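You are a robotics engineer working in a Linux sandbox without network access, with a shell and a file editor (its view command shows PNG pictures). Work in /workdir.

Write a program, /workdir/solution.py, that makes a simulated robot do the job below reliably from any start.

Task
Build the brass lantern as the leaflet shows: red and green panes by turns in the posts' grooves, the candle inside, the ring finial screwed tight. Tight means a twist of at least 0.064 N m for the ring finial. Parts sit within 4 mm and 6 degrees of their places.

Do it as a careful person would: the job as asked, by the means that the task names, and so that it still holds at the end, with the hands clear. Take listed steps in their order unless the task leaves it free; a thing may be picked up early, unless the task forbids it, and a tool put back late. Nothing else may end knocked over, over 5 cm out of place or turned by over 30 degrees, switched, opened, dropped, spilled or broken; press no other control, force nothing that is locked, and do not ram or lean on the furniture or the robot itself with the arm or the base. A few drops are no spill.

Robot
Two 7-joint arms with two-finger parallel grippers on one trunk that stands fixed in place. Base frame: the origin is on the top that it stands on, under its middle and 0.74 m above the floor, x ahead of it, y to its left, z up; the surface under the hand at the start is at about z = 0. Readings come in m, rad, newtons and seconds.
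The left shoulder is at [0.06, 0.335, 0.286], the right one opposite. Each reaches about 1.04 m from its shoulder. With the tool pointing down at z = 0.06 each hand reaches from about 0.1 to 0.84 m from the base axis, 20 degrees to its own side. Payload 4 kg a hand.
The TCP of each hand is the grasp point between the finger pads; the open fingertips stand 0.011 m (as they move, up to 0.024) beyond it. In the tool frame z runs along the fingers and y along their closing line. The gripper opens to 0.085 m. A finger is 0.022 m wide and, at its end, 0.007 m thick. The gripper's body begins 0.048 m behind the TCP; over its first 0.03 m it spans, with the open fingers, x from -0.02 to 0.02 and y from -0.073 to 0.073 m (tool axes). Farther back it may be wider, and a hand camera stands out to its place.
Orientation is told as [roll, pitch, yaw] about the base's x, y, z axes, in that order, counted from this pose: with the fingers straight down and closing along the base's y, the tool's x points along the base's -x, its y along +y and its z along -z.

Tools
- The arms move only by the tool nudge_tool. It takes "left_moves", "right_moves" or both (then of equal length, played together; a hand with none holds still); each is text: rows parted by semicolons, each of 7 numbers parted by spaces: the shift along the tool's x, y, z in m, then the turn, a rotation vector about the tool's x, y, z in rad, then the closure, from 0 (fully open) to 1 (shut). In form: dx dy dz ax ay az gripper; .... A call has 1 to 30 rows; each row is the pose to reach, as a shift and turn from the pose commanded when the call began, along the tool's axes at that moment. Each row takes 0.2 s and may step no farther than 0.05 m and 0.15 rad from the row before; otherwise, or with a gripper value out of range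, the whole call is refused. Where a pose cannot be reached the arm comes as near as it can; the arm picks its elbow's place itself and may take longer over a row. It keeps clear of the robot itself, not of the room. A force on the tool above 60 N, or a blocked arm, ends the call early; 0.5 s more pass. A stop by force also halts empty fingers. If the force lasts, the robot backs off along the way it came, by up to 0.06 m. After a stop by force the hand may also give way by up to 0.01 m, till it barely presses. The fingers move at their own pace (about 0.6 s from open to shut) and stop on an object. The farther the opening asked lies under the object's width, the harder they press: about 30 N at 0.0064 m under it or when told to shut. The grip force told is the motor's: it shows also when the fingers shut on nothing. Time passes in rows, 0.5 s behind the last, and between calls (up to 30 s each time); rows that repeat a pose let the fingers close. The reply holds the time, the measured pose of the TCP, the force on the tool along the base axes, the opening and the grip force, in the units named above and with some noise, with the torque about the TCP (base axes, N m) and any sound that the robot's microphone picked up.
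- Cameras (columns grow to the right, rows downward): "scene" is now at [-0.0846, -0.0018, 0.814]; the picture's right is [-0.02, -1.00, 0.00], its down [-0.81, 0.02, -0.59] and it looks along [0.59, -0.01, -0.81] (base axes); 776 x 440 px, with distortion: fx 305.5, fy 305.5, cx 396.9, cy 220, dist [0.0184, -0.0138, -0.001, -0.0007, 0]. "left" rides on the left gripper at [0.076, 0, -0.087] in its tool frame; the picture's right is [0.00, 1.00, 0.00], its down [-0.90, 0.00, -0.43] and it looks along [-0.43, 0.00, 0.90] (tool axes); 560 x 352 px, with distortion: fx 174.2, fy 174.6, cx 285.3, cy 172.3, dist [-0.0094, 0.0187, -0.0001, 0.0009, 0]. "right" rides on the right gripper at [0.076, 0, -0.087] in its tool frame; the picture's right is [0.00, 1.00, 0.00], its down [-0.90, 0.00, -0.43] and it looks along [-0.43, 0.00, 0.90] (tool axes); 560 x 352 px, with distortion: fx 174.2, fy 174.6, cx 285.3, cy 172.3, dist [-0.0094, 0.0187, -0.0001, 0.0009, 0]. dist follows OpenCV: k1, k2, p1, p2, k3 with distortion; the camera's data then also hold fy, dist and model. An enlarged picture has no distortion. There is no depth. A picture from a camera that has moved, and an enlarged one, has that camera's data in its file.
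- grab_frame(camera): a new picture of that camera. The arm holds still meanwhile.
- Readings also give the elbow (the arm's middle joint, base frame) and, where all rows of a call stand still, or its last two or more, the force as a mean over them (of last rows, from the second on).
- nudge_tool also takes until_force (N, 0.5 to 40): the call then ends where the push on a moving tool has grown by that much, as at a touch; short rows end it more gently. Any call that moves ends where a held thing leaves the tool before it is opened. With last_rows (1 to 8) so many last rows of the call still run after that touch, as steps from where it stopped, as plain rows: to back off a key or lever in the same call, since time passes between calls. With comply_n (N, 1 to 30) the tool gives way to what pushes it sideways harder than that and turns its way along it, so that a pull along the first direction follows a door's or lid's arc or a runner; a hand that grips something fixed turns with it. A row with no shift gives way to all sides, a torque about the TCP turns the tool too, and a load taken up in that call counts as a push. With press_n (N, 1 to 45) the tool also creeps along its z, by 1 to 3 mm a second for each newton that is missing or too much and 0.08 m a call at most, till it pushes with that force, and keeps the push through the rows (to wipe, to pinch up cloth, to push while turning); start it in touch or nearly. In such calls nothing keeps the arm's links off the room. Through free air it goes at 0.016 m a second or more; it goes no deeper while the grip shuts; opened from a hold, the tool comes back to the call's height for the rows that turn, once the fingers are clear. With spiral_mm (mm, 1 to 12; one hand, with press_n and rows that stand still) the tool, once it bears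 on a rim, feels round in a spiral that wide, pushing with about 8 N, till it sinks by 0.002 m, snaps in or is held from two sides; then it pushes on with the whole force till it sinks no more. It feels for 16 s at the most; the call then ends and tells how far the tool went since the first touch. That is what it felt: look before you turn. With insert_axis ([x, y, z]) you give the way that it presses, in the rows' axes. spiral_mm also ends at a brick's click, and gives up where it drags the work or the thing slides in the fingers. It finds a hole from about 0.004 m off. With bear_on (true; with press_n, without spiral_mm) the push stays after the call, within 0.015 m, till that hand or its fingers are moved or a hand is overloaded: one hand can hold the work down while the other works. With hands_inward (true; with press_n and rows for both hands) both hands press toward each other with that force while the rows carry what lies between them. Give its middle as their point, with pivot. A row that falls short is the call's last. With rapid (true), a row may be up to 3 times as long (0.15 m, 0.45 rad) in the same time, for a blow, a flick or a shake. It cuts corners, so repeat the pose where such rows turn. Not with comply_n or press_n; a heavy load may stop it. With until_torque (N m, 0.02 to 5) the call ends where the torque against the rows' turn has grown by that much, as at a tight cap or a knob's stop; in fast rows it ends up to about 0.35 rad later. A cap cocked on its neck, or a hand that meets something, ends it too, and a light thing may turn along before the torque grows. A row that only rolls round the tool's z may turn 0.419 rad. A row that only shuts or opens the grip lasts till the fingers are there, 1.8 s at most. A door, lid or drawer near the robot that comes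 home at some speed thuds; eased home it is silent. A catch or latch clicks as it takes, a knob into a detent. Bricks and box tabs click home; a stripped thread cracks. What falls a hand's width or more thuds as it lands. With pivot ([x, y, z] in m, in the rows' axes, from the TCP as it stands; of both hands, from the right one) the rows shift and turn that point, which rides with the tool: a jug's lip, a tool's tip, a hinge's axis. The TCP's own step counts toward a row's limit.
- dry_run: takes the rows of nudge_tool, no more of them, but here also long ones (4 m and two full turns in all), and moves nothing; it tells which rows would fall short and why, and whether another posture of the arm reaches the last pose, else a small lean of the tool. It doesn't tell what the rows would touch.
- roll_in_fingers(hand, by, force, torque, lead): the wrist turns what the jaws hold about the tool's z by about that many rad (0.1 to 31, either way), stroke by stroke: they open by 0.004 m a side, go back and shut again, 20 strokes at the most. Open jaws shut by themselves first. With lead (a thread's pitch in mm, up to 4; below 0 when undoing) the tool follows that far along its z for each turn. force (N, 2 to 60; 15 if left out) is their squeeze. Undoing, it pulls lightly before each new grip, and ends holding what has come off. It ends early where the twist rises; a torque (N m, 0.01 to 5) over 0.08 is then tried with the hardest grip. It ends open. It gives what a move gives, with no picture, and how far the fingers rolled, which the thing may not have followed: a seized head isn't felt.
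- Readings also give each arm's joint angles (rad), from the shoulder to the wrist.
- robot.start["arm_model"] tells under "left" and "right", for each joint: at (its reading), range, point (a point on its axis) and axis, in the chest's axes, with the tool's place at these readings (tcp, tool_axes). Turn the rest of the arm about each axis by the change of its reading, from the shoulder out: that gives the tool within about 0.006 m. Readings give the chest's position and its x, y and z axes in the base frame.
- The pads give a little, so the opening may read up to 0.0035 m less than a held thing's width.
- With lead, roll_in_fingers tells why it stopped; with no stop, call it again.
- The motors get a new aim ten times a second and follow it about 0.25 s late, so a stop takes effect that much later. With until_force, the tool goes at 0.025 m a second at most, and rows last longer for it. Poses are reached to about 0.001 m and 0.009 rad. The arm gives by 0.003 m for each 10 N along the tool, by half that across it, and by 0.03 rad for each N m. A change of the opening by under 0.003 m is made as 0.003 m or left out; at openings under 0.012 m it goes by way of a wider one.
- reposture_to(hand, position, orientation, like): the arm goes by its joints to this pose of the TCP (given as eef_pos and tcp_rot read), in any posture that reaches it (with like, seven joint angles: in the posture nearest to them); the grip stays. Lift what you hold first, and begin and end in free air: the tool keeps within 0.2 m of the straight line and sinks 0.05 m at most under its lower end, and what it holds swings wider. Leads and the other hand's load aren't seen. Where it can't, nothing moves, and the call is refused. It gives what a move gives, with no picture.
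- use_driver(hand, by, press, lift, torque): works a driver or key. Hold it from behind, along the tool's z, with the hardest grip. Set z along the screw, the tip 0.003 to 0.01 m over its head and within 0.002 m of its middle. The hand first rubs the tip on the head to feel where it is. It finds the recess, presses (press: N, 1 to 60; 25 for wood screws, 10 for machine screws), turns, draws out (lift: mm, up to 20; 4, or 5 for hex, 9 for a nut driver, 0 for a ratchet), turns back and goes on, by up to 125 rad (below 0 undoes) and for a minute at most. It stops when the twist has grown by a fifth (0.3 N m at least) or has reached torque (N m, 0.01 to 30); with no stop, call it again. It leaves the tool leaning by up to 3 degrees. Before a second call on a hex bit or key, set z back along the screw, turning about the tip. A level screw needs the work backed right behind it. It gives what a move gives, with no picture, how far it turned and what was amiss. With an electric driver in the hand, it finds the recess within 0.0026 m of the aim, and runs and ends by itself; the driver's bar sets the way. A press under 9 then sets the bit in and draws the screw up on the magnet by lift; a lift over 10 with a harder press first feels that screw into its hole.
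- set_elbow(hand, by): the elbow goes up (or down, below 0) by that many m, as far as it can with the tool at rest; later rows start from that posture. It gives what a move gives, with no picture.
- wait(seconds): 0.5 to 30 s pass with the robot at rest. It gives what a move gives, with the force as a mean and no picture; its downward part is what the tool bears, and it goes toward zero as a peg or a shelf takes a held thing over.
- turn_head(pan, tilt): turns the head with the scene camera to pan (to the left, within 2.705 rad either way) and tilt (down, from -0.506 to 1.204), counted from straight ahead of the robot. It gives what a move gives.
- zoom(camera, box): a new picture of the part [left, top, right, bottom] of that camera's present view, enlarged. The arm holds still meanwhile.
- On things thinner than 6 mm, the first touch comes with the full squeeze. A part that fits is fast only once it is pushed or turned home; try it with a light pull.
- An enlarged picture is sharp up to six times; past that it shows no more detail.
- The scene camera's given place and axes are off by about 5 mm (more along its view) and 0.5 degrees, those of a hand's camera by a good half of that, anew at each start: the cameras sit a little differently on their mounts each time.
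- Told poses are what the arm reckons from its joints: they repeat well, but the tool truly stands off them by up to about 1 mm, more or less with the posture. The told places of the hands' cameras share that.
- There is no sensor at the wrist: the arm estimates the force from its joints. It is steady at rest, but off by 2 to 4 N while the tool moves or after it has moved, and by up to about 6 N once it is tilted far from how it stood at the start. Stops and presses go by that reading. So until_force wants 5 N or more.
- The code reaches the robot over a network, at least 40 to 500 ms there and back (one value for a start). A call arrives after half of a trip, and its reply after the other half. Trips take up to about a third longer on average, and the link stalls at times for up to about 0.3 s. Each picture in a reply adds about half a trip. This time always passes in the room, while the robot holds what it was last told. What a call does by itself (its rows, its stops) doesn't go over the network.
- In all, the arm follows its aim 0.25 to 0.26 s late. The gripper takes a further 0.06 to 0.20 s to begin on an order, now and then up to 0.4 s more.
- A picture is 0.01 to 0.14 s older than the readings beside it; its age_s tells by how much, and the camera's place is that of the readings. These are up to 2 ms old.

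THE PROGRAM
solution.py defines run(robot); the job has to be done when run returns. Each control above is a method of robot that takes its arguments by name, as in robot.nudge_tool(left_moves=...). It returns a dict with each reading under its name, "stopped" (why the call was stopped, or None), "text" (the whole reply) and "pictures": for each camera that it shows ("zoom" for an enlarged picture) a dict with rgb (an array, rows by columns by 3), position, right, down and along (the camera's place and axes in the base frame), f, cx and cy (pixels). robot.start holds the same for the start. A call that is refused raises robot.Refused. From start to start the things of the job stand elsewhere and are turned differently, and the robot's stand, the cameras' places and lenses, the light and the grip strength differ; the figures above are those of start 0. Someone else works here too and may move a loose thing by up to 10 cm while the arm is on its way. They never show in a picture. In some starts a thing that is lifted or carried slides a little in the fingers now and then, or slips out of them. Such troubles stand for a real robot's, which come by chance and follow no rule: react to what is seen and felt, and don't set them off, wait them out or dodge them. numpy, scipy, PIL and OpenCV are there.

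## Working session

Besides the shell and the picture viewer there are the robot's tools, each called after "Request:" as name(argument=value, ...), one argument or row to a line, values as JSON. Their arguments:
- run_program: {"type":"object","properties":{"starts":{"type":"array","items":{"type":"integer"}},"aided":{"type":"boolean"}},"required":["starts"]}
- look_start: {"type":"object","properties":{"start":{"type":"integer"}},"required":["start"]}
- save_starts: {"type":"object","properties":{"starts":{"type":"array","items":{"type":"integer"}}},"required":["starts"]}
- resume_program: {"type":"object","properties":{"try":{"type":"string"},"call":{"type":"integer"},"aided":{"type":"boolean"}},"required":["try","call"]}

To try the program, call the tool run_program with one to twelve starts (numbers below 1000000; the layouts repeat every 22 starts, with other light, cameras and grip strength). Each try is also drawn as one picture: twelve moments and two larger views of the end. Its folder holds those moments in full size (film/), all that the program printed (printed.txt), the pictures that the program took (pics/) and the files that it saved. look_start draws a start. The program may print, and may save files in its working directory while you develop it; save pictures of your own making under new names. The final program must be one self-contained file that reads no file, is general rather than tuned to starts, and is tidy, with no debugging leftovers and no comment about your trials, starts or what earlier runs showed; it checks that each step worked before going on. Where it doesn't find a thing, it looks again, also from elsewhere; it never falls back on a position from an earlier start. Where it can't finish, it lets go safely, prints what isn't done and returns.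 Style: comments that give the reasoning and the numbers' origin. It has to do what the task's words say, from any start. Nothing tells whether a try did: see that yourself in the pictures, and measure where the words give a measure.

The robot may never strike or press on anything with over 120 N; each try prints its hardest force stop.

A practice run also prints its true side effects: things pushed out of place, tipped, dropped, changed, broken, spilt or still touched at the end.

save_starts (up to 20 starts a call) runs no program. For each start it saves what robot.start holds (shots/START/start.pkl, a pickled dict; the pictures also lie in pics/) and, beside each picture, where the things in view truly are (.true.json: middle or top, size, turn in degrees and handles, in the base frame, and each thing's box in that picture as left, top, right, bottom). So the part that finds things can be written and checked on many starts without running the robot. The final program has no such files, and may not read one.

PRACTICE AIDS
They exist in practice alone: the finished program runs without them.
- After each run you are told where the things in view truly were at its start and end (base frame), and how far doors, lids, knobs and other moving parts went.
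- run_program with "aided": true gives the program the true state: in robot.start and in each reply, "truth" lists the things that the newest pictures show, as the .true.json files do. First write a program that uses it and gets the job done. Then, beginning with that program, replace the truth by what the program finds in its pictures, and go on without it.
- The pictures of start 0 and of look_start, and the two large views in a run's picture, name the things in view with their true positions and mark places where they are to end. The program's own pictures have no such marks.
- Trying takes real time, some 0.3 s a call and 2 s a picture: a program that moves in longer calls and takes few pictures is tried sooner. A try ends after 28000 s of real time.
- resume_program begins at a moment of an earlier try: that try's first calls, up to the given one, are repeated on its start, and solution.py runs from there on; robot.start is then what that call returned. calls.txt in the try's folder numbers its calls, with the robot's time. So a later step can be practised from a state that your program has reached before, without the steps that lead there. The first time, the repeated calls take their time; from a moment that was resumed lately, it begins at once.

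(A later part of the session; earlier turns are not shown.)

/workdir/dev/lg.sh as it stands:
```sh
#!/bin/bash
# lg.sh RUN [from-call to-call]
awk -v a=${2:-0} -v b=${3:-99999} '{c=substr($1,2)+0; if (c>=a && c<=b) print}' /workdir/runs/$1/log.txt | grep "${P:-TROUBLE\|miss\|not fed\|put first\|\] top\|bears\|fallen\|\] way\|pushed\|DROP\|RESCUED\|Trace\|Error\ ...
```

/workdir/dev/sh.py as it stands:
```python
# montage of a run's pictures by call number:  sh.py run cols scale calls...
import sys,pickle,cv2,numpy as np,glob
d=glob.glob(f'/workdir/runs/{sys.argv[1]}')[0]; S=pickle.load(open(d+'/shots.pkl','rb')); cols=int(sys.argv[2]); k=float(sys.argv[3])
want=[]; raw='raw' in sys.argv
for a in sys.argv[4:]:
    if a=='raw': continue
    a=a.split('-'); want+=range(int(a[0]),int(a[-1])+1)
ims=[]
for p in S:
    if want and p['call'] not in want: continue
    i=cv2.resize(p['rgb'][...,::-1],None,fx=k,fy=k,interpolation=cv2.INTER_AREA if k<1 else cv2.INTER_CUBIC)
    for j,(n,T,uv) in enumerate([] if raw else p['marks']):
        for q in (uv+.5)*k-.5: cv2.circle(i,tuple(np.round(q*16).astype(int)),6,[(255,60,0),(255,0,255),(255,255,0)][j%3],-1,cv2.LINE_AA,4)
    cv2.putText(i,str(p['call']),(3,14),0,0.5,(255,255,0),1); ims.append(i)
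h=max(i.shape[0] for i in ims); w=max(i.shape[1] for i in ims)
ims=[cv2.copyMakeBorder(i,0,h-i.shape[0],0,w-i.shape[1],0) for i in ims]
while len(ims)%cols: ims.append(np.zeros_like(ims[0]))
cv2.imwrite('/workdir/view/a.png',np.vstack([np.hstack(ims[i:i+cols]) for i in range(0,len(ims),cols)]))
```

```bash
cd /workdir; cat /tmp/bash_jobs.1000/2d49219ab5b7/stdout /tmp/bash_jobs.1000/2d49219ab5b7/stderr | cut -c1-100; P='TROUBLE\|DROP\|RESC\|plan\|believe\|survey\|set down' W=210 dev/lg.sh 030_start12 46 100; P='   \. ' W=230 dev/lg.sh 030_start12 60 80
```

```text
029_start2 0 [('r', 0.618), ('r', 0.584), ('g', 0.55), ('g', 0.515), ('g', 0.481)]
    sorted red pane 0.83 mid [467.2 203.1  67.9] [0.39 0.08 0.92]
    sorted red pane 0.79 mid [617.5 233.6  55.8] [-0.01 -0.02  1.  ]
    sorted green pane 0.73 mid [548.5 219.2  58.3] [-0.01 -0.01  1.  ]
    sorted green pane 0.67 mid [516.4 213.1  58.2] [-0.05 -0.04  1.  ]
    sorted green pane 0.55 mid [309.9 147.9   5.5] [-0.08 -1.   -0.05]
    sorted red pane 0.42 mid [593.8 230.   60.9] [-0.23 -0.12  0.97]
112
029_start2 1 [('r', 0.618), ('r', 0.584), ('g', 0.55), ('g', 0.515), ('g', 0.481)]
    sorted red pane 0.83 mid [467.2 203.1  67.9] [0.39 0.08 0.92]
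    sorted red pane 0.79 mid [617.5 233.6  55.8] [-0.01 -0.02  1.  ]
    sorted green pane 0.73 mid [548.5 219.2  58.3] [-0.01 -0.01  1.  ]
    sorted green pane 0.67 mid [516.4 213.1  58.2] [-0.05 -0.04  1.  ]
    sorted red pane 0.54 mid [582.1 226.7  55.1] [ 0.02 -0.03  1.  ]
    sorted green pane 0.55 mid [309.9 147.9   5.5] [-0.08 -1.   -0.05]
143
029_start2 0 [('r', 0.618), ('r', 0.584), ('g', 0.55), ('g', 0.515)]
    sorted red pane 0.81 mid [581.7 226.4  57.1] [0.01 0.01 1.  ]
    sorted red pane 0.74 mid [616.5 233.4  57. ] [-0.  0.  1.]
    sorted green pane 0.7 mid [516.  212.9  58. ] [0.06 0.02 1.  ]
    sorted green pane 0.68 mid [546.7 219.   56.3] [ 0.03 -0.01  1.  ]
    sorted green pane 0.71 mid [588.9  82.4  74.3] [ 0.03 -0.01  1.  ]
    sorted red pane 0.37 mid [626.6 236.6  58.7] [-0.21 -0.06  0.98]
93
029_start2 1 [('r', 0.618), ('r', 0.584), ('g', 0.55), ('g', 0.515)]
    sorted red pane 0.81 mid [581.7 226.4  57.1] [0.01 0.01 1.  ]
    sorted red pane 0.74 mid [616.5 233.4  57. ] [-0.  0.  1.]
    sorted green pane 0.7 mid [516.  212.9  58. ] [0.06 0.02 1.  ]
    sorted green pane 0.68 mid [546.7 219.   56.3] [ 0.03 -0.01  1.  ]
    sorted green pane 0.71 mid [588.9  82.4  74.3] [ 0.03 -0.01  1.  ]
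    sorted red pane 0.37 mid [626.6 236.6  58.7] [-0.21 -0.06  0.98]
100
029_start8 0 [('r', 0.62), ('r', 0.585), ('g', 0.55), ('g', 0.515), ('g', 0.48)]
    sorted red pane 0.79 mid [463.7 250.7  63.7] [ 0.42 -0.01  0.91]
    sorted green pane 0.79 mid [547.2 245.1  57.5] [ 0.02 -0.    1.  ]
    sorted red pane 0.76 mid [621.1 244.1  59.7] [-0.07 -0.    1.  ]
    sorted green pane 0.69 mid [513.6 245.   57.8] [-0.01  0.    1.  ]
    sorted red pane 0.66 mid [583.5 244.1  57.2] [-0.   -0.02  1.  ]
    sorted green pane 0.49 mid [300.6 147.1   6.2] [-1.    0.05  0.06]
252
029_start8 1 [('r', 0.62), ('r', 0.585), ('g', 0.55), ('g', 0.515), ('g', 0.48)]
    sorted red pane 0.79 mid [463.7 250.7  63.7] [ 0.42 -0.01  0.91]
    sorted green pane 0.79 mid [547.2 245.1  57.5] [ 0.02 -0.    1.  ]
    sorted red pane 0.76 mid [621.1 244.1  59.7] [-0.07 -0.    1.  ]
    sorted green pane 0.69 mid [513.6 245.   57.8] [-0.01  0.    1.  ]
    sorted red pane 0.66 mid [583.5 244.1  57.2] [-0.   -0.02  1.  ]
    sorted green pane 0.49 mid [300.6 147.1   6.2] [-1.    0.05  0.06]
284
029_start16 0 [('r', 0.608), ('r', 0.573), ('g', 0.539), ('g', 0.504), ('g', 0.466)]
    sorted red pane 0.94 mid [381.2 162.5  12.2] [-0.98 -0.03 -0.2 ]
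    sorted green pane 0.76 mid [468.  162.7  57. ] [ 0.11 -0.    0.99]
    sorted red pane 0.75 mid [606.7 148.8  57.4] [-0.06  0.01  1.  ]
    sorted green pane 0.74 mid [530.1 155.5  57.7] [0.08 0.02 1.  ]
    sorted green pane 0.72 mid [498.8 159.5  57.4] [0.01 0.01 1.  ]
    sorted red pane 0.73 mid [570.3 152.1  57.9] [-0.03  0.01  1.  ]
235
029_start16 1 [('r', 0.608), ('r', 0.573), ('g', 0.539), ('g', 0.504), ('g', 0.466)]
    sorted red pane 0.94 mid [381.2 162.5  12.2] [-0.98 -0.03 -0.2 ]
    sorted green pane 0.76 mid [468.  162.7  57. ] [ 0.11 -0.    0.99]
    sorted red pane 0.75 mid [606.7 148.8  57.4] [-0.06  0.01  1.  ]
    sorted green pane 0.74 mid [530.1 155.5  57.7] [0.08 0.02 1.  ]
    sorted green pane 0.72 mid [498.8 159.5  57.4] [0.01 0.01 1.  ]
    sorted red pane 0.73 mid [570.3 152.1  57.9] [-0.03  0.01  1.  ]
298
[47 108] survey post [(0.77, '[ 457. -156.    9.] y0.0 t0.0'), (0.67, '[ 457. -207.    9.] y0.0 t0.0'), (0.63, '[ 400. -261.    9.] y0.0 t0.0'), (0.6, '[ 454. -258.    9.] y20.0 t0.0'), (0.53, '[ 400. -153.    
[47 108] survey roof [(0.62, '[ 361. -354.    4.] y0.0 t0.0')]
[47 108] survey candle [(0.7, '[ 544. -279.    4.] y0.0 t0.0')]
[47 108] survey cup [(0.83, '[ 571. -426.    4.] y0.0 t0.0'), (0.69, '[ 553. -168.    6.] y45.0 t20.1')]
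[47 108] survey finial [(0.75, '[ 543.7 -161.1   17.9] y76.6 t90.0')]
[49 126] believe finial 0.75 tint 1.0 [ 545.9 -160.7   22.3] y48.2 t89.5 [ 0.74 -0.67  0.01]
[51 129] believe finial 0.67 tint 1.0 [ 545.9 -160.7   21.4] y47.6 t90.0 [ 0.74 -0.67 -0.  ]
[51 129] plan 2.22 False [ 563.6 -227.    21.9] y-153.4 t90.0
[58 149] set down [ 563.2 -226.8   21.7] y0.3 t90.0
[62 153] believe finial 0.72 tint 0.96 [ 563.1 -226.1   23.1] y-88.0 t89.8 [-0.01  1.    0.  ]
[64 156] believe finial 0.7 tint 0.98 [ 563.2 -226.1   22.4] y102.0 t90.0 [-0.01  1.   -0.  ]
[64 156] plan 0.17 True [ 453.6 -357.     8. ] y-90.0 t0.0
[71 176] set down [ 453.6 -357.     8.7] y-90.1 t0.2
[75 184] believe finial 0.87 tint 0.93 [ 452.1 -357.3    8.8] y135.0 t3.0 [0.04 0.03 1.  ]
[77 187] believe finial 0.75 tint 0.98 [ 453.2 -356.5    7.9] y135.2 t0.1 [0. 0. 1.]
[79 190] believe finial 0.87 tint 0.93 [ 452.1 -356.7    8.9] y112.5 t2.8 [0.05 0.01 1.  ]
[81 194] believe finial 0.69 tint 0.94 [ 453.6 -357.     8.1] y112.2 t0.9 [-0.01  0.01  1.  ]
[84 199] DROP finial 0.074 [0.005 0.004] from [ 454.4 -357.6    8.5] y112.3 t1.1
[87 202] TROUBLE the finial slipped out of the fingers
[95 212] survey finial [(0.69, '[ 373.7 -493.1   17.9] y76.6 t90.0')]
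[97 227] believe finial 0.64 tint 0.91 [ 372.6 -496.2   15.7] y149.3 t89.4 [ 0.86 -0.51  0.01]
[99 231] believe finial 0.79 tint 1.0 [ 372.6 -496.2   15. ] y127.5 t89.9 [ 0.86 -0.51  0.  ]
[99 231] plan 0.18 True [ 453.6 -327.     8. ] y-67.5 t0.0
[60 150]    . nudge r [ 0.5642 -0.2068  0.073 ] F [-0.1, 1.1, 0.1] M [-0.05, -0.05, -0.21] w 0.0499 q7 0.925  
[61 153]    . nudge r [ 0.4942 -0.2499  0.189 ] F [-1.6, 1.4, 2.1] M [-0.08, -0.21, -0.12] w 0.0499 q7 0.155  
[63 156]    . nudge r [ 0.565  -0.2091  0.088 ] F [-0.2, 0.5, 1.5] M [-0.06, -0.17, -0.12] w 0.0499 q7 0.042  
[66 164]    . nudge r [ 0.5654 -0.1871  0.0624] F [0.4, -0.5, 1.2] M [0.17, 0.05, 0.13] w 0.0499 q7 0.648  
[67 165]    . nudge r [ 0.5636 -0.1875  0.0623] F [0.5, 0.3, 0.6] M [0.0, 0.06, 0.02] w 0.0499 q7 0.658  
[68 167]    . nudge r [ 0.5638 -0.1991  0.0344] F [0.2, 1.0, 1.8] M [-0.04, 0.24, -0.04] w 0.0499 q7 0.621  
[69 168]    . nudge r [ 0.5637 -0.199   0.0346] F [-0.1, 0.8, 2.0] M [-0.04, 0.22, -0.03] w 0.0271 q7 0.621  
[70 173]    . nudge r [ 0.4545 -0.3692  0.0464] F [-1.1, 2.1, 1.4] M [-0.48, -0.14, -0.15] w 0.0271 q7 2.056  
[71 176]    . nudge r [ 0.4546 -0.3691  0.0346] F [-1.2, 3.1, 1.9] M [-0.34, -0.15, -0.07] w 0.0271 q7 2.073 stopped in row 12 (right hand): the force on the tool changed by as much as was asked; the 
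[72 177]    . nudge r [ 0.4546 -0.3691  0.0346] F [-1.1, 3.1, 1.1] M [-0.3, -0.14, -0.06] w 0.0504 q7 2.073  
[73 178]    . nudge r [ 0.4553 -0.4057  0.052 ] F [-0.7, 3.3, 0.1] M [-0.28, -0.13, -0.11] w 0.0504 q7 2.079  
[74 184]    . nudge r [ 0.3855 -0.3167  0.1898] F [-1.0, 0.4, 0.8] M [0.0, -0.1, 0.01] w 0.0504 q7 -0.66  
[76 187]    . nudge r [ 0.4555 -0.3558  0.0861] F [-0.7, -0.4, 1.6] M [0.05, -0.16, -0.04] w 0.0504 q7 -0.663  
[78 190]    . nudge r [ 0.3846 -0.315   0.1897] F [0.2, 0.2, 1.9] M [0.0, 0.02, -0.13] w 0.0504 q7 -0.661  
[80 194]    . nudge r [ 0.4543 -0.3565  0.0858] F [0.7, 0.8, 1.1] M [-0.13, 0.05, -0.04] w 0.0504 q7 0.326  
```

```bash
cd /workdir; P='   \. \|plan\|TROUB' W=215 dev/lg.sh 030_start12 99 128 | sed 's/M \[[^]]*\]//'; grep 'end real' runs/030_*/log.txt
```

```text
[99 231] plan 0.18 True [ 453.6 -327.     8. ] y-67.5 t0.0
[101 237]    . nudge r [ 0.4066 -0.5155  0.0549] F [-1.2, 1.1, 2.0]  w 0.0504 q7 -0.059  
[102 238]    . nudge r [ 0.4071 -0.5151  0.0548] F [-0.4, 1.4, 1.6]  w 0.0504 q7 -0.059  
[103 240]    . nudge r [ 0.3957 -0.5092  0.0283] F [0.6, 0.4, 4.1]  w 0.0504 q7 -0.059  
[104 243]    . nudge r [ 0.3954 -0.5095  0.0302] F [-1.3, 0.0, 6.8]  w 0.0276 q7 -0.059  
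[105 249]    . nudge r [ 0.4601 -0.3379  0.1097] F [-1.5, 0.7, 1.2]  w 0.0276 q7 1.986  
[106 251]    . nudge r [ 0.4591 -0.3376  0.0453] F [-1.0, 1.0, 4.2]  w 0.0276 q7 2.232  
[107 253]    . nudge r [ 0.4597 -0.3376  0.0433] F [-2.0, 2.5, 5.2]  w 0.0276 q7 2.225 stopped in row 7 (right hand): the force on the tool changed by as much as was asked; the  
[108 255]    . nudge r [ 0.4597 -0.3379  0.0444] F [-1.5, 3.0, -0.3]  w 0.0497 q7 2.225  
[109 256]    . nudge r [ 0.4741 -0.3711  0.0586] F [-1.8, 1.3, 2.0]  w 0.0499 q7 2.22  
[110 260]    . nudge r [ 0.4538 -0.4056  0.1901] F [-0.3, 1.2, 3.0]  w 0.0499 q7 1.477  
[112 264]    . nudge r [ 0.4357 -0.3069  0.0939] F [-0.7, 1.6, 0.3]  w 0.0499 q7 1.075  
[113 264] plan 22.62 False [ 563.6 -337.    21.9] y26.6 t90.0
[115 271]    . nudge r [ 0.4331 -0.3019  0.1081] F [-0.4, 0.6, 6.4]  w 0.0499 q7 -0.983 stopped in row 23 (right hand): the force on the tool passed its limit at 60 N (the readin {'stops so fa
[115 271] TROUBLE the right hand was stopped: stopped in row 23 (right hand): the force on the tool passed its limit at 60 N (the readings are from after the stop); the commanded pose is now the measured one
[116 272]    . nudge r [ 0.4313 -0.2999  0.1461] F [0.1, 1.2, 1.0]  w 0.0499 q7 -0.965  {'stops so far': '1, the hardest at 60 N'}
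[117 274]    . nudge r [0.4216 0.0154 0.229 ] F [-0.7, 1.3, 0.5]  w 0.0849 q7 -0.949  {'stops so far': '1, the hardest at 60 N'}
[119 278]    . nudge r [ 0.4417 -0.2888  0.3298] F [-0.4, 0.8, 1.4]  w 0.0849 q7 -0.162  {'stops so far': '1, the hardest at 60 N'}
[121 280]    . nudge r [ 0.4917 -0.4103  0.3306] F [-1.0, 0.8, 2.6]  w 0.0849 q7 0.126  {'stops so far': '1, the hardest at 60 N'}
[123 302]    . nudge r [ 0.4308 -0.387   0.1907] F [0.3, 1.2, 1.0]  w 0.0499 q7 1.518  {'stops so far': '1, the hardest at 60 N'}
[125 305]    . nudge r [ 0.4342 -0.3058  0.0929] F [0.0, 2.9, 1.2]  w 0.0499 q7 1.141  {'stops so far': '1, the hardest at 60 N'}
[126 305] plan 23.42 False [ 563.6 -337.    21.9] y26.6 t90.0
[128 314]    . nudge r [ 0.4451 -0.3044  0.1063] F [0.0, -0.3, 6.3]  w 0.0499 q7 -0.908 stopped in row 23 (right hand): the force on the tool passed its limit at 70 N (the readin {'stops so far'
[128 314] TROUBLE the right hand was stopped: stopped in row 23 (right hand): the force on the tool passed its limit at 70 N (the readings are from after the stop); the commanded pose is now the measured one
runs/030_start1/log.txt:[446 963] end real 3189 cpu 188
runs/030_start12/log.txt:[412 952] end real 6405 cpu 344
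runs/030_start6/log.txt:[349 676] end real 2213 cpu 160
runs/030_start9/log.txt:[393 731] end real 2342 cpu 136
```

View /workdir/runs/030_start12/film.png

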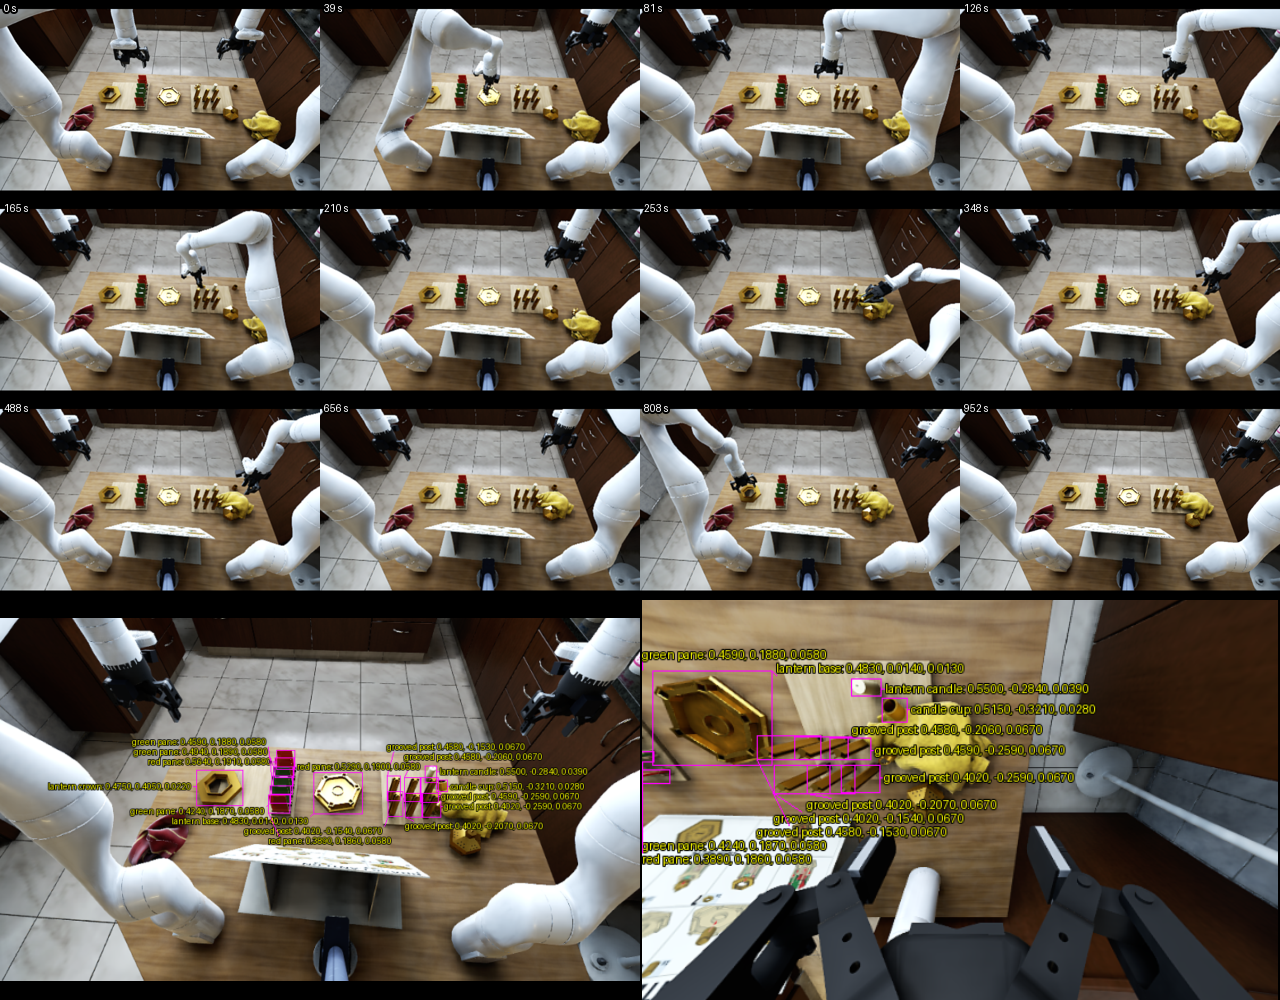

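```bash
cd /workdir; P='TROUBLE\|DROP\|RESC\|plan\|believe\|survey fin\|set down\|stopped in' W=150 dev/lg.sh 030_start6 46 135 | sed 's/M \[[^]]*\]//'; python3 dev/sh.py 030_start6 4 0.55 45-105
```

```text
[47 112] survey finial [(0.7, '[ 586.5 -154.7   17.9] y-143.4 t90.0')]
[49 130] believe finial 0.7 tint 0.96 [ 587.3 -158.    23.3] y-79.6 t89.7 [-0.17  0.99  0.01]
[51 133] believe finial 0.69 tint 0.96 [ 587.3 -158.1   22.9] y98.5 t90.1 [-0.17  0.99 -0.  ]
[51 133] plan 17.62 False [ 542.9 -322.1   21.9] y161.6 t90.0
[58 151]    . nudge r [ 0.5559 -0.3072  0.0326] F [-0.5, -1.8, 1.2]  w 0.0276 q7 0.499 stopped in row 12 (right hand): the force o
[58 151] set down [ 543.2 -322.    22.4] y-44.9 t90.0
[62 156] believe finial 0.65 tint 1.0 [ 546.1 -325.7   21.7] y50.8 t90.2 [ 0.71  0.71 -0.  ]
[64 160] believe finial 0.0 tint 0.0 [ 546.2 -325.6   22.4] y129.0 t90.0 [ 0.71  0.71 -0.  ]
[64 160] TROUBLE the finial is not where it was seen
[69 167] survey finial [(0.51, '[ 589. -267.    4.] y0.0 t0.0'), (0.45, '[ 381.5 -502.3   17.9] y-170.0 t90.0')]
[71 180] believe finial 0.79 tint 0.97 [ 588.2 -281.1   23.7] y-94.7 t89.4 [0.07 1.   0.01]
[73 184] believe finial 0.77 tint 0.98 [ 588.2 -281.4   22.9] y177.2 t90.0 [0.07 1.   0.  ]
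[73 184] plan 4.37 False [ 511.  -300.3   21.9] y94.1 t90.0
[77 193]    . nudge r [ 0.5883 -0.2609  0.0507] F [-0.2, -0.4, 1.7]  w 0.0504 q7 1.019 stopped in row 5 (right hand): the force o
[77 193] TROUBLE the fingers met something on their way to the finial
[82 200] survey finial [(0.52, '[ 585.5 -280.7   17.9] y170.0 t90.0'), (0.44, '[ 384.5 -505.3   17.9] y-170.0 t90.0')]
[84 211] believe finial 0.79 tint 0.97 [ 587.9 -281.4   23.5] y-98.6 t89.7 [0.07 1.   0.  ]
[86 214] believe finial 0.78 tint 0.98 [ 588.  -281.4   22.3] y101.5 t90.1 [ 0.06  1.   -0.  ]
[86 214] plan 4.83 False [ 557.  -288.    21.9] y26.6 t90.0
[90 224]    . nudge r [ 0.5882 -0.2606  0.0504] F [-0.6, 0.3, 0.9]  w 0.0504 q7 -1.639 stopped in row 5 (right hand): the force 
[90 224] TROUBLE the fingers met something on their way to the finial
[95 231] survey finial [(0.53, '[ 585.5 -280.7   17.9] y170.0 t90.0'), (0.45, '[ 384.5 -502.3   17.9] y-170.0 t90.0')]
[97 241] believe finial 0.78 tint 0.97 [ 588.3 -281.1   23.3] y176.5 t89.6 [0.07 1.   0.01]
[99 245] believe finial 0.76 tint 0.98 [ 588.3 -281.3   22.2] y175.9 t90.2 [ 0.07  1.   -0.  ]
[99 245] plan 5.88 False [ 549.3 -259.5   21.9] y49.1 t90.0
[103 255]    . nudge r [ 0.5882 -0.2611  0.0494] F [-0.7, -1.1, -0.7]  w 0.0504 q7 1.07 stopped in row 5 (right hand): the force 
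[103 255] TROUBLE the fingers met something on their way to the finial
[108 262] survey finial [(0.52, '[ 589. -267.    4.] y157.5 t0.0'), (0.44, '[ 384.5 -505.3   17.9] y-170.0 t90.0')]
[110 273] believe finial 0.79 tint 0.97 [ 588.3 -281.3   23.8] y-95.0 t89.6 [0.07 1.   0.01]
[112 276] believe finial 0.78 tint 0.98 [ 588.4 -281.4   22.3] y93.3 t90.2 [ 0.06  1.   -0.  ]
[112 276] plan 6.1 True [ 557. -308.    8.] y-90.0 t0.0
[119 296]    . nudge r [ 0.5553 -0.32    0.0342] F [-0.6, -2.2, 1.8]  w 0.0276 q7 2.039 stopped in row 11 (right hand): the force 
[119 296] set down [ 556.8 -307.9    8.3] y-90.3 t0.1
[123 302] believe finial 0.85 tint 0.89 [ 555.1 -308.5    8.8] y157.4 t3.6 [0.06 0.01 1.  ]
[125 305] believe finial 0.6 tint 0.93 [ 556.  -307.5    8.4] y157.9 t1.3 [ 0.02 -0.02  1.  ]
[127 308] believe finial 0.84 tint 0.86 [ 557.  -307.2    8.4] y157.5 t2.5 [-0.02 -0.04  1.  ]
[129 312] believe finial 0.64 tint 0.94 [ 556.7 -308.9    8.4] y157.6 t1.3 [-0.    0.02  1.  ]
[132 317] DROP finial 0.073 [-0.003 -0.003] from [ 557.2 -308.9    9. ] y157.3 t1.3
[135 321] TROUBLE the finial slipped out of the fingers
```

View /workdir/view/a.png

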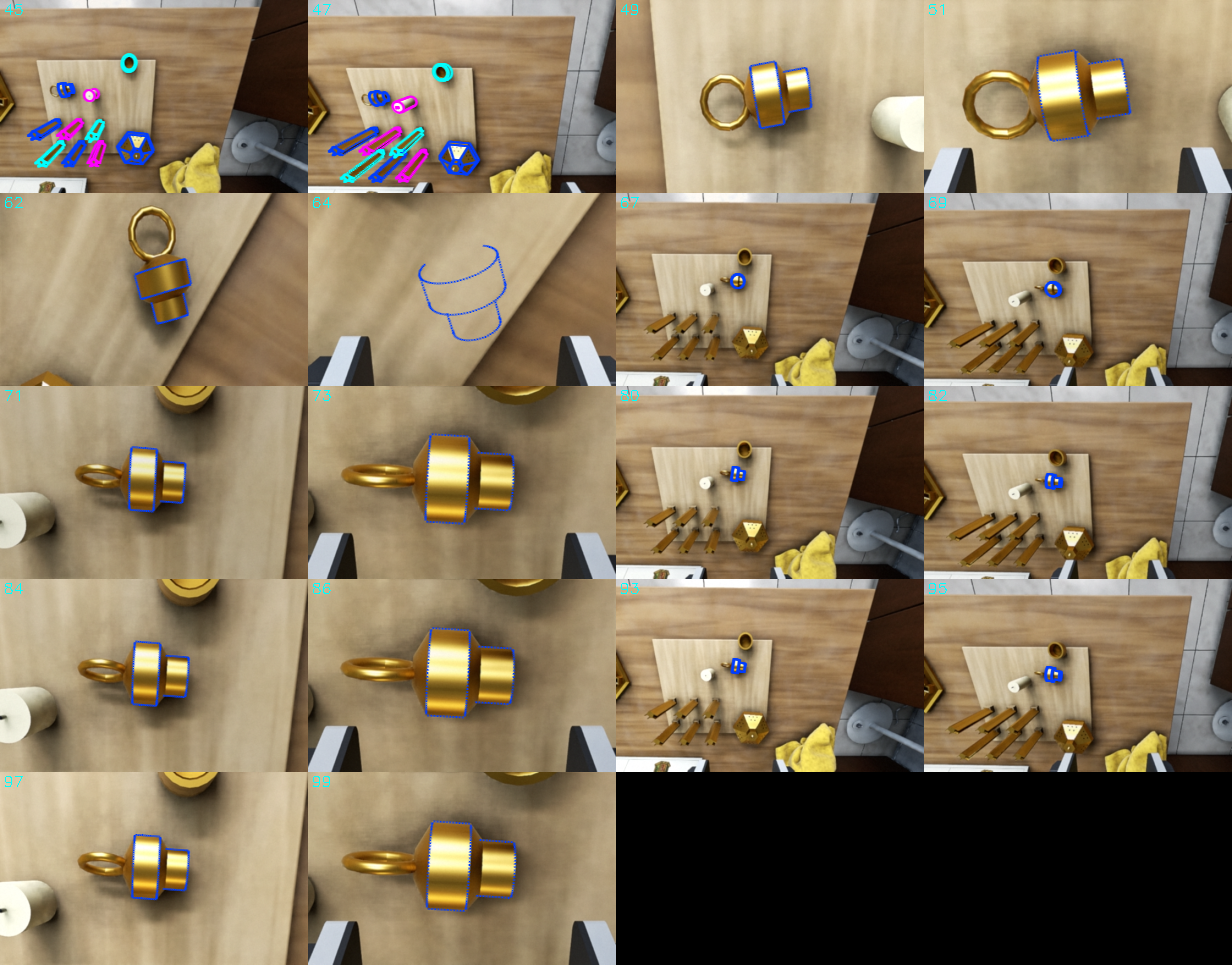

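```bash
cd /workdir; P='TROUBLE\|DROP\|RESC\|plan\|believe\|survey \(fin\|can\|cup\)\|set down\|passed' W=130 dev/lg.sh 030_start1 50 230 | sed 's/M \[[^]]*\]//' | grep -v 'TROUBLE the right'; P='TROUBLE\|DROP\|RESC\|plan\|believe\|survey \(fin\|can\|cup\)\|set down\|passed' W=130 dev/lg.sh 030_start9 265 310
```

```text
[51 133] believe finial 0.66 tint 0.97 [ 619.1 -202.3   22.3] y106.3 t90.0 [-0.15 -0.99  0.  ]
[51 133] plan 0.96 True [ 608. -376.    8.] y-112.5 t0.0
[59 160] set down [ 607.6 -375.8    8.1] y-112.0 t0.4
[63 167] believe finial 0.83 tint 0.9 [ 606.5 -375.9    8.5] y22.6 t3.1 [0.05 0.02 1.  ]
[65 170] believe finial 0.66 tint 0.96 [ 607.8 -375.6    8.2] y22.5 t0.2 [0. 0. 1.]
[67 174] believe finial 0.82 tint 0.9 [ 606.5 -375.7    8.6] y67.6 t2.9 [0.05 0.01 1.  ]
[69 178] believe finial 0.65 tint 0.96 [ 607.5 -375.3    7.6] y67.8 t0.7 [ 0.01 -0.01  1.  ]
[72 184] DROP finial 0.07 [ 0.002 -0.003] from [ 606.8 -374.7    7.6] y67.8 t1.1
[75 188] TROUBLE the finial slipped out of the fingers
[82 200] survey finial [(0.67, '[ 605. -329.    4.] y45.0 t0.0')]
[84 211] believe finial 0.68 tint 0.98 [ 617.1 -339.    23. ] y48.9 t88.9 [-0.76  0.65  0.02]
[84 211] TROUBLE the finial lies on its side
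[87 219] believe finial 0.69 tint 0.99 [ 617.  -338.7   23.2] y48.9 t88.9 [-0.76  0.65  0.02]
[89 223] believe finial 0.7 tint 1.0 [ 617.3 -338.9   21.9] y49.8 t90.4 [-0.76  0.65 -0.01]
[89 223] plan 10.93 False [ 580.5 -356.    21.9] y26.6 t90.0
[93 232] TROUBLE the fingers met something on their way to the finial
[99 246] survey finial []
[103 255] survey finial []
[107 262] survey finial [(0.57, '[ 496.8 -602.5   17.9] y-110.0 t90.0')]
[109 274] believe finial 0.62 tint 1.0 [ 497.1 -600.4   15.3] y-100.4 t89.7 [-0.98  0.18  0.  ]
[111 278] believe finial 0.71 tint 1.0 [ 497.2 -600.6   14.6] y-100.7 t90.2 [-0.98  0.18 -0.  ]
[111 278] plan 2.62 False [ 580.5 -356.    21.9] y26.6 t90.0
[118 298] set down [ 580.2 -356.5   22.5] y-45.3 t90.1
[122 305] believe finial 0.68 tint 0.96 [ 569.6 -355.7   23.1] y0.6 t89.0 [-0.   -1.    0.02]
[124 309] believe finial 0.71 tint 0.96 [ 569.6 -355.6   22.3] y0.2 t89.9 [ 0. -1.  0.]
[124 309] plan 0.19 True [ 608. -406.    8.] y-112.5 t0.0
[132 335] set down [ 608.2 -405.9    8.1] y-112.7 t0.5
[136 342] believe finial 0.83 tint 0.89 [ 606.8 -406.     8.6] y22.6 t3.3 [0.05 0.02 1.  ]
[138 346] believe finial 0.68 tint 0.96 [ 607.9 -405.8    8. ] y22.2 t0.7 [0.01 0.01 1.  ]
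[140 349] believe finial 0.84 tint 0.89 [ 607.  -405.8    8.8] y22.6 t3.1 [0.05 0.01 1.  ]
[142 352] believe finial 0.65 tint 0.95 [ 608.3 -405.6    8.2] y22.5 t0.2 [0. 0. 1.]
[145 359] RESCUED finial attempt 3
[148 365] set down [ 607.5 -405.3    7.8] y22.2 t0.4
[152 371] believe cup 0.88 tint 0.99 [ 675.6 -425.8    0.1] y0.0 t2.6 [0.05 0.   1.  ]
[154 374] believe cup 0.69 tint 0.95 [ 677.  -425.9   -0.2] y0.0 t0.3 [-0.  0.  1.]
[157 381] DROP cup 0.063 [0.003 0.004] from [ 677.3 -426.4    0. ] y-0.2 t0.2
[160 385] TROUBLE the cup slipped out of the fingers
[167 394] survey cup [(0.73, '[ 644. -416.    6.] y90.0 t20.1')]
[169 400] believe cup 0.81 tint 0.63 [ 643.2 -417.     5.9] y90.0 t24.2 [ 0.41 -0.    0.91]
[171 403] believe cup 0.9 tint 0.55 [ 643.2 -417.     6.1] y89.8 t24.3 [ 0.41 -0.01  0.91]
[174 410] RESCUED cup attempt 1
[177 418] set down [ 642.9 -416.6    6.7] y89.8 t24.4
[181 424] believe candle 0.0 tint 0.0 [ 610. -288.    4.] y0.0 t0.0 [0. 0. 1.]
[181 424] TROUBLE the candle is not where it was seen
[186 431] survey candle [(0.69, '[ 519.  -252.    14.5] y146.6 t90.0'), (0.46, '[734.  -78.   14.5] y-153.4 t90.0')]
[188 436] believe candle 0.65 tint 0.83 [ 516.5 -251.1   21.1] y-154.0 t89.4 [0.9  0.44 0.01]
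[190 439] believe candle 0.72 tint 0.85 [ 571.8 -224.    19.5] y-168.6 t90.2 [-0.9  -0.44 -0.  ]
[190 439] plan 27.82 False [ 608.  -386.    18.5] y-153.4 t90.0
[192 446]    . nudge r [ 0.5515 -0.2394  0.1015] F [2.2, -1.1, 0.8]  w 0.042 q7 0.265 stopped in row 11 (righ
[199 456] survey candle [(0.69, '[ 519.7 -251.6   14.5] y146.6 t90.0')]
[201 460] believe candle 0.64 tint 0.83 [ 516.9 -251.    20.8] y-154.7 t89.1 [0.9  0.44 0.01]
[203 463] believe candle 0.72 tint 0.84 [ 571.9 -223.9   18.7] y27.6 t88.9 [-0.9  -0.44  0.02]
[203 463] plan 27.45 False [ 608.  -356.    18.5] y-153.4 t90.0
[205 470]    . nudge r [ 0.5439 -0.2406  0.1029] F [-0.4, -0.9, 3.4]  w 0.0424 q7 0.206 stopped in row 11 (r
[212 479] survey candle [(0.66, '[ 517.3 -251.3   14.5] y146.6 t90.0')]
[214 484] believe candle 0.64 tint 0.83 [ 516.8 -251.1   20.7] y-152.8 t88.4 [0.9  0.44 0.03]
[216 487] believe candle 0.72 tint 0.84 [ 571.9 -224.    19. ] y32.8 t89.4 [-0.9  -0.44  0.01]
[216 487] plan 29.26 False [ 608.  -386.    18.5] y-153.4 t90.0
[218 494]    . nudge r [ 0.5518 -0.2388  0.1003] F [0.5, -2.6, 1.4]  w 0.0415 q7 0.262 stopped in row 11 (rig
[225 504] survey candle [(0.68, '[ 518.  -250.9   14.5] y146.6 t90.0')]
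[227 509] believe candle 0.65 tint 0.83 [ 516.6 -250.8   21. ] y-155.1 t89.5 [0.9  0.44 0.01]
[229 512] believe candle 0.7 tint 0.87 [ 571.7 -223.7   18.2] y29.0 t88.9 [-0.9  -0.44  0.02]
[229 512] plan 31.5 False [ 608.  -356.    18.5] y-153.4 t90.0
[267 504] TROUBLE the cup slipped out of the fingers
[274 514] survey cup [(0.68, '[ 560.9 -516.8   19. ] y-83.4 t90.0'), (0.57, '[ 556.7 -146.     6. ] y0.0 t20.1')]
[276 519] believe cup 0.8 tint 0.97 [ 560.  -519.5   16.7] y169.0 t90.1 [-0.9   0.45 -0.  ]
[278 521] believe cup 0.66 tint 1.0 [ 559.9 -519.4   15.6] y-30.6 t89.5 [-0.89  0.45  0.01]
[278 521] plan 1.44 True [ 533.  -359.5    8. ] y-90.0 t0.0
[285 544] set down [ 533.1 -359.8    7.7] y-90.1 t0.2
[289 551] believe cup 0.52 tint 1.0 [ 532.4 -360.6    7.9] y88.0 t3.2 [0.04 0.04 1.  ]
[289 551] TROUBLE the cup is not where it was seen
[294 556] survey cup [(0.69, '[ 532.6 -359.     4. ] y0.0 t0.0'), (0.57, '[ 553.6 -146.     6. ] y45.0 t20.1')]
[296 561] believe cup 0.51 tint 1.0 [ 532.1 -358.7    7.7] y45.0 t3.2 [ 0.04 -0.03  1.  ]
[296 561] TROUBLE the cup is not where it was seen
[301 567] survey cup [(0.54, '[ 556.6 -149.     6. ] y0.0 t20.1')]
[303 574] believe cup 0.47 tint 0.63 [ 528.1 -147.8   20.1] y-178.6 t90.0 [1.   0.03 0.  ]
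[303 574] TROUBLE the cup is not where it was seen
[308 581] survey cup []
```

```bash
cd /workdir; python3 dev/sh.py 030_start1 4 0.55 85-200; cp view/a.png view/b.png;  python3 dev/sh.py 030_start9 4 0.55 270-300
```

```text
(no output)
```

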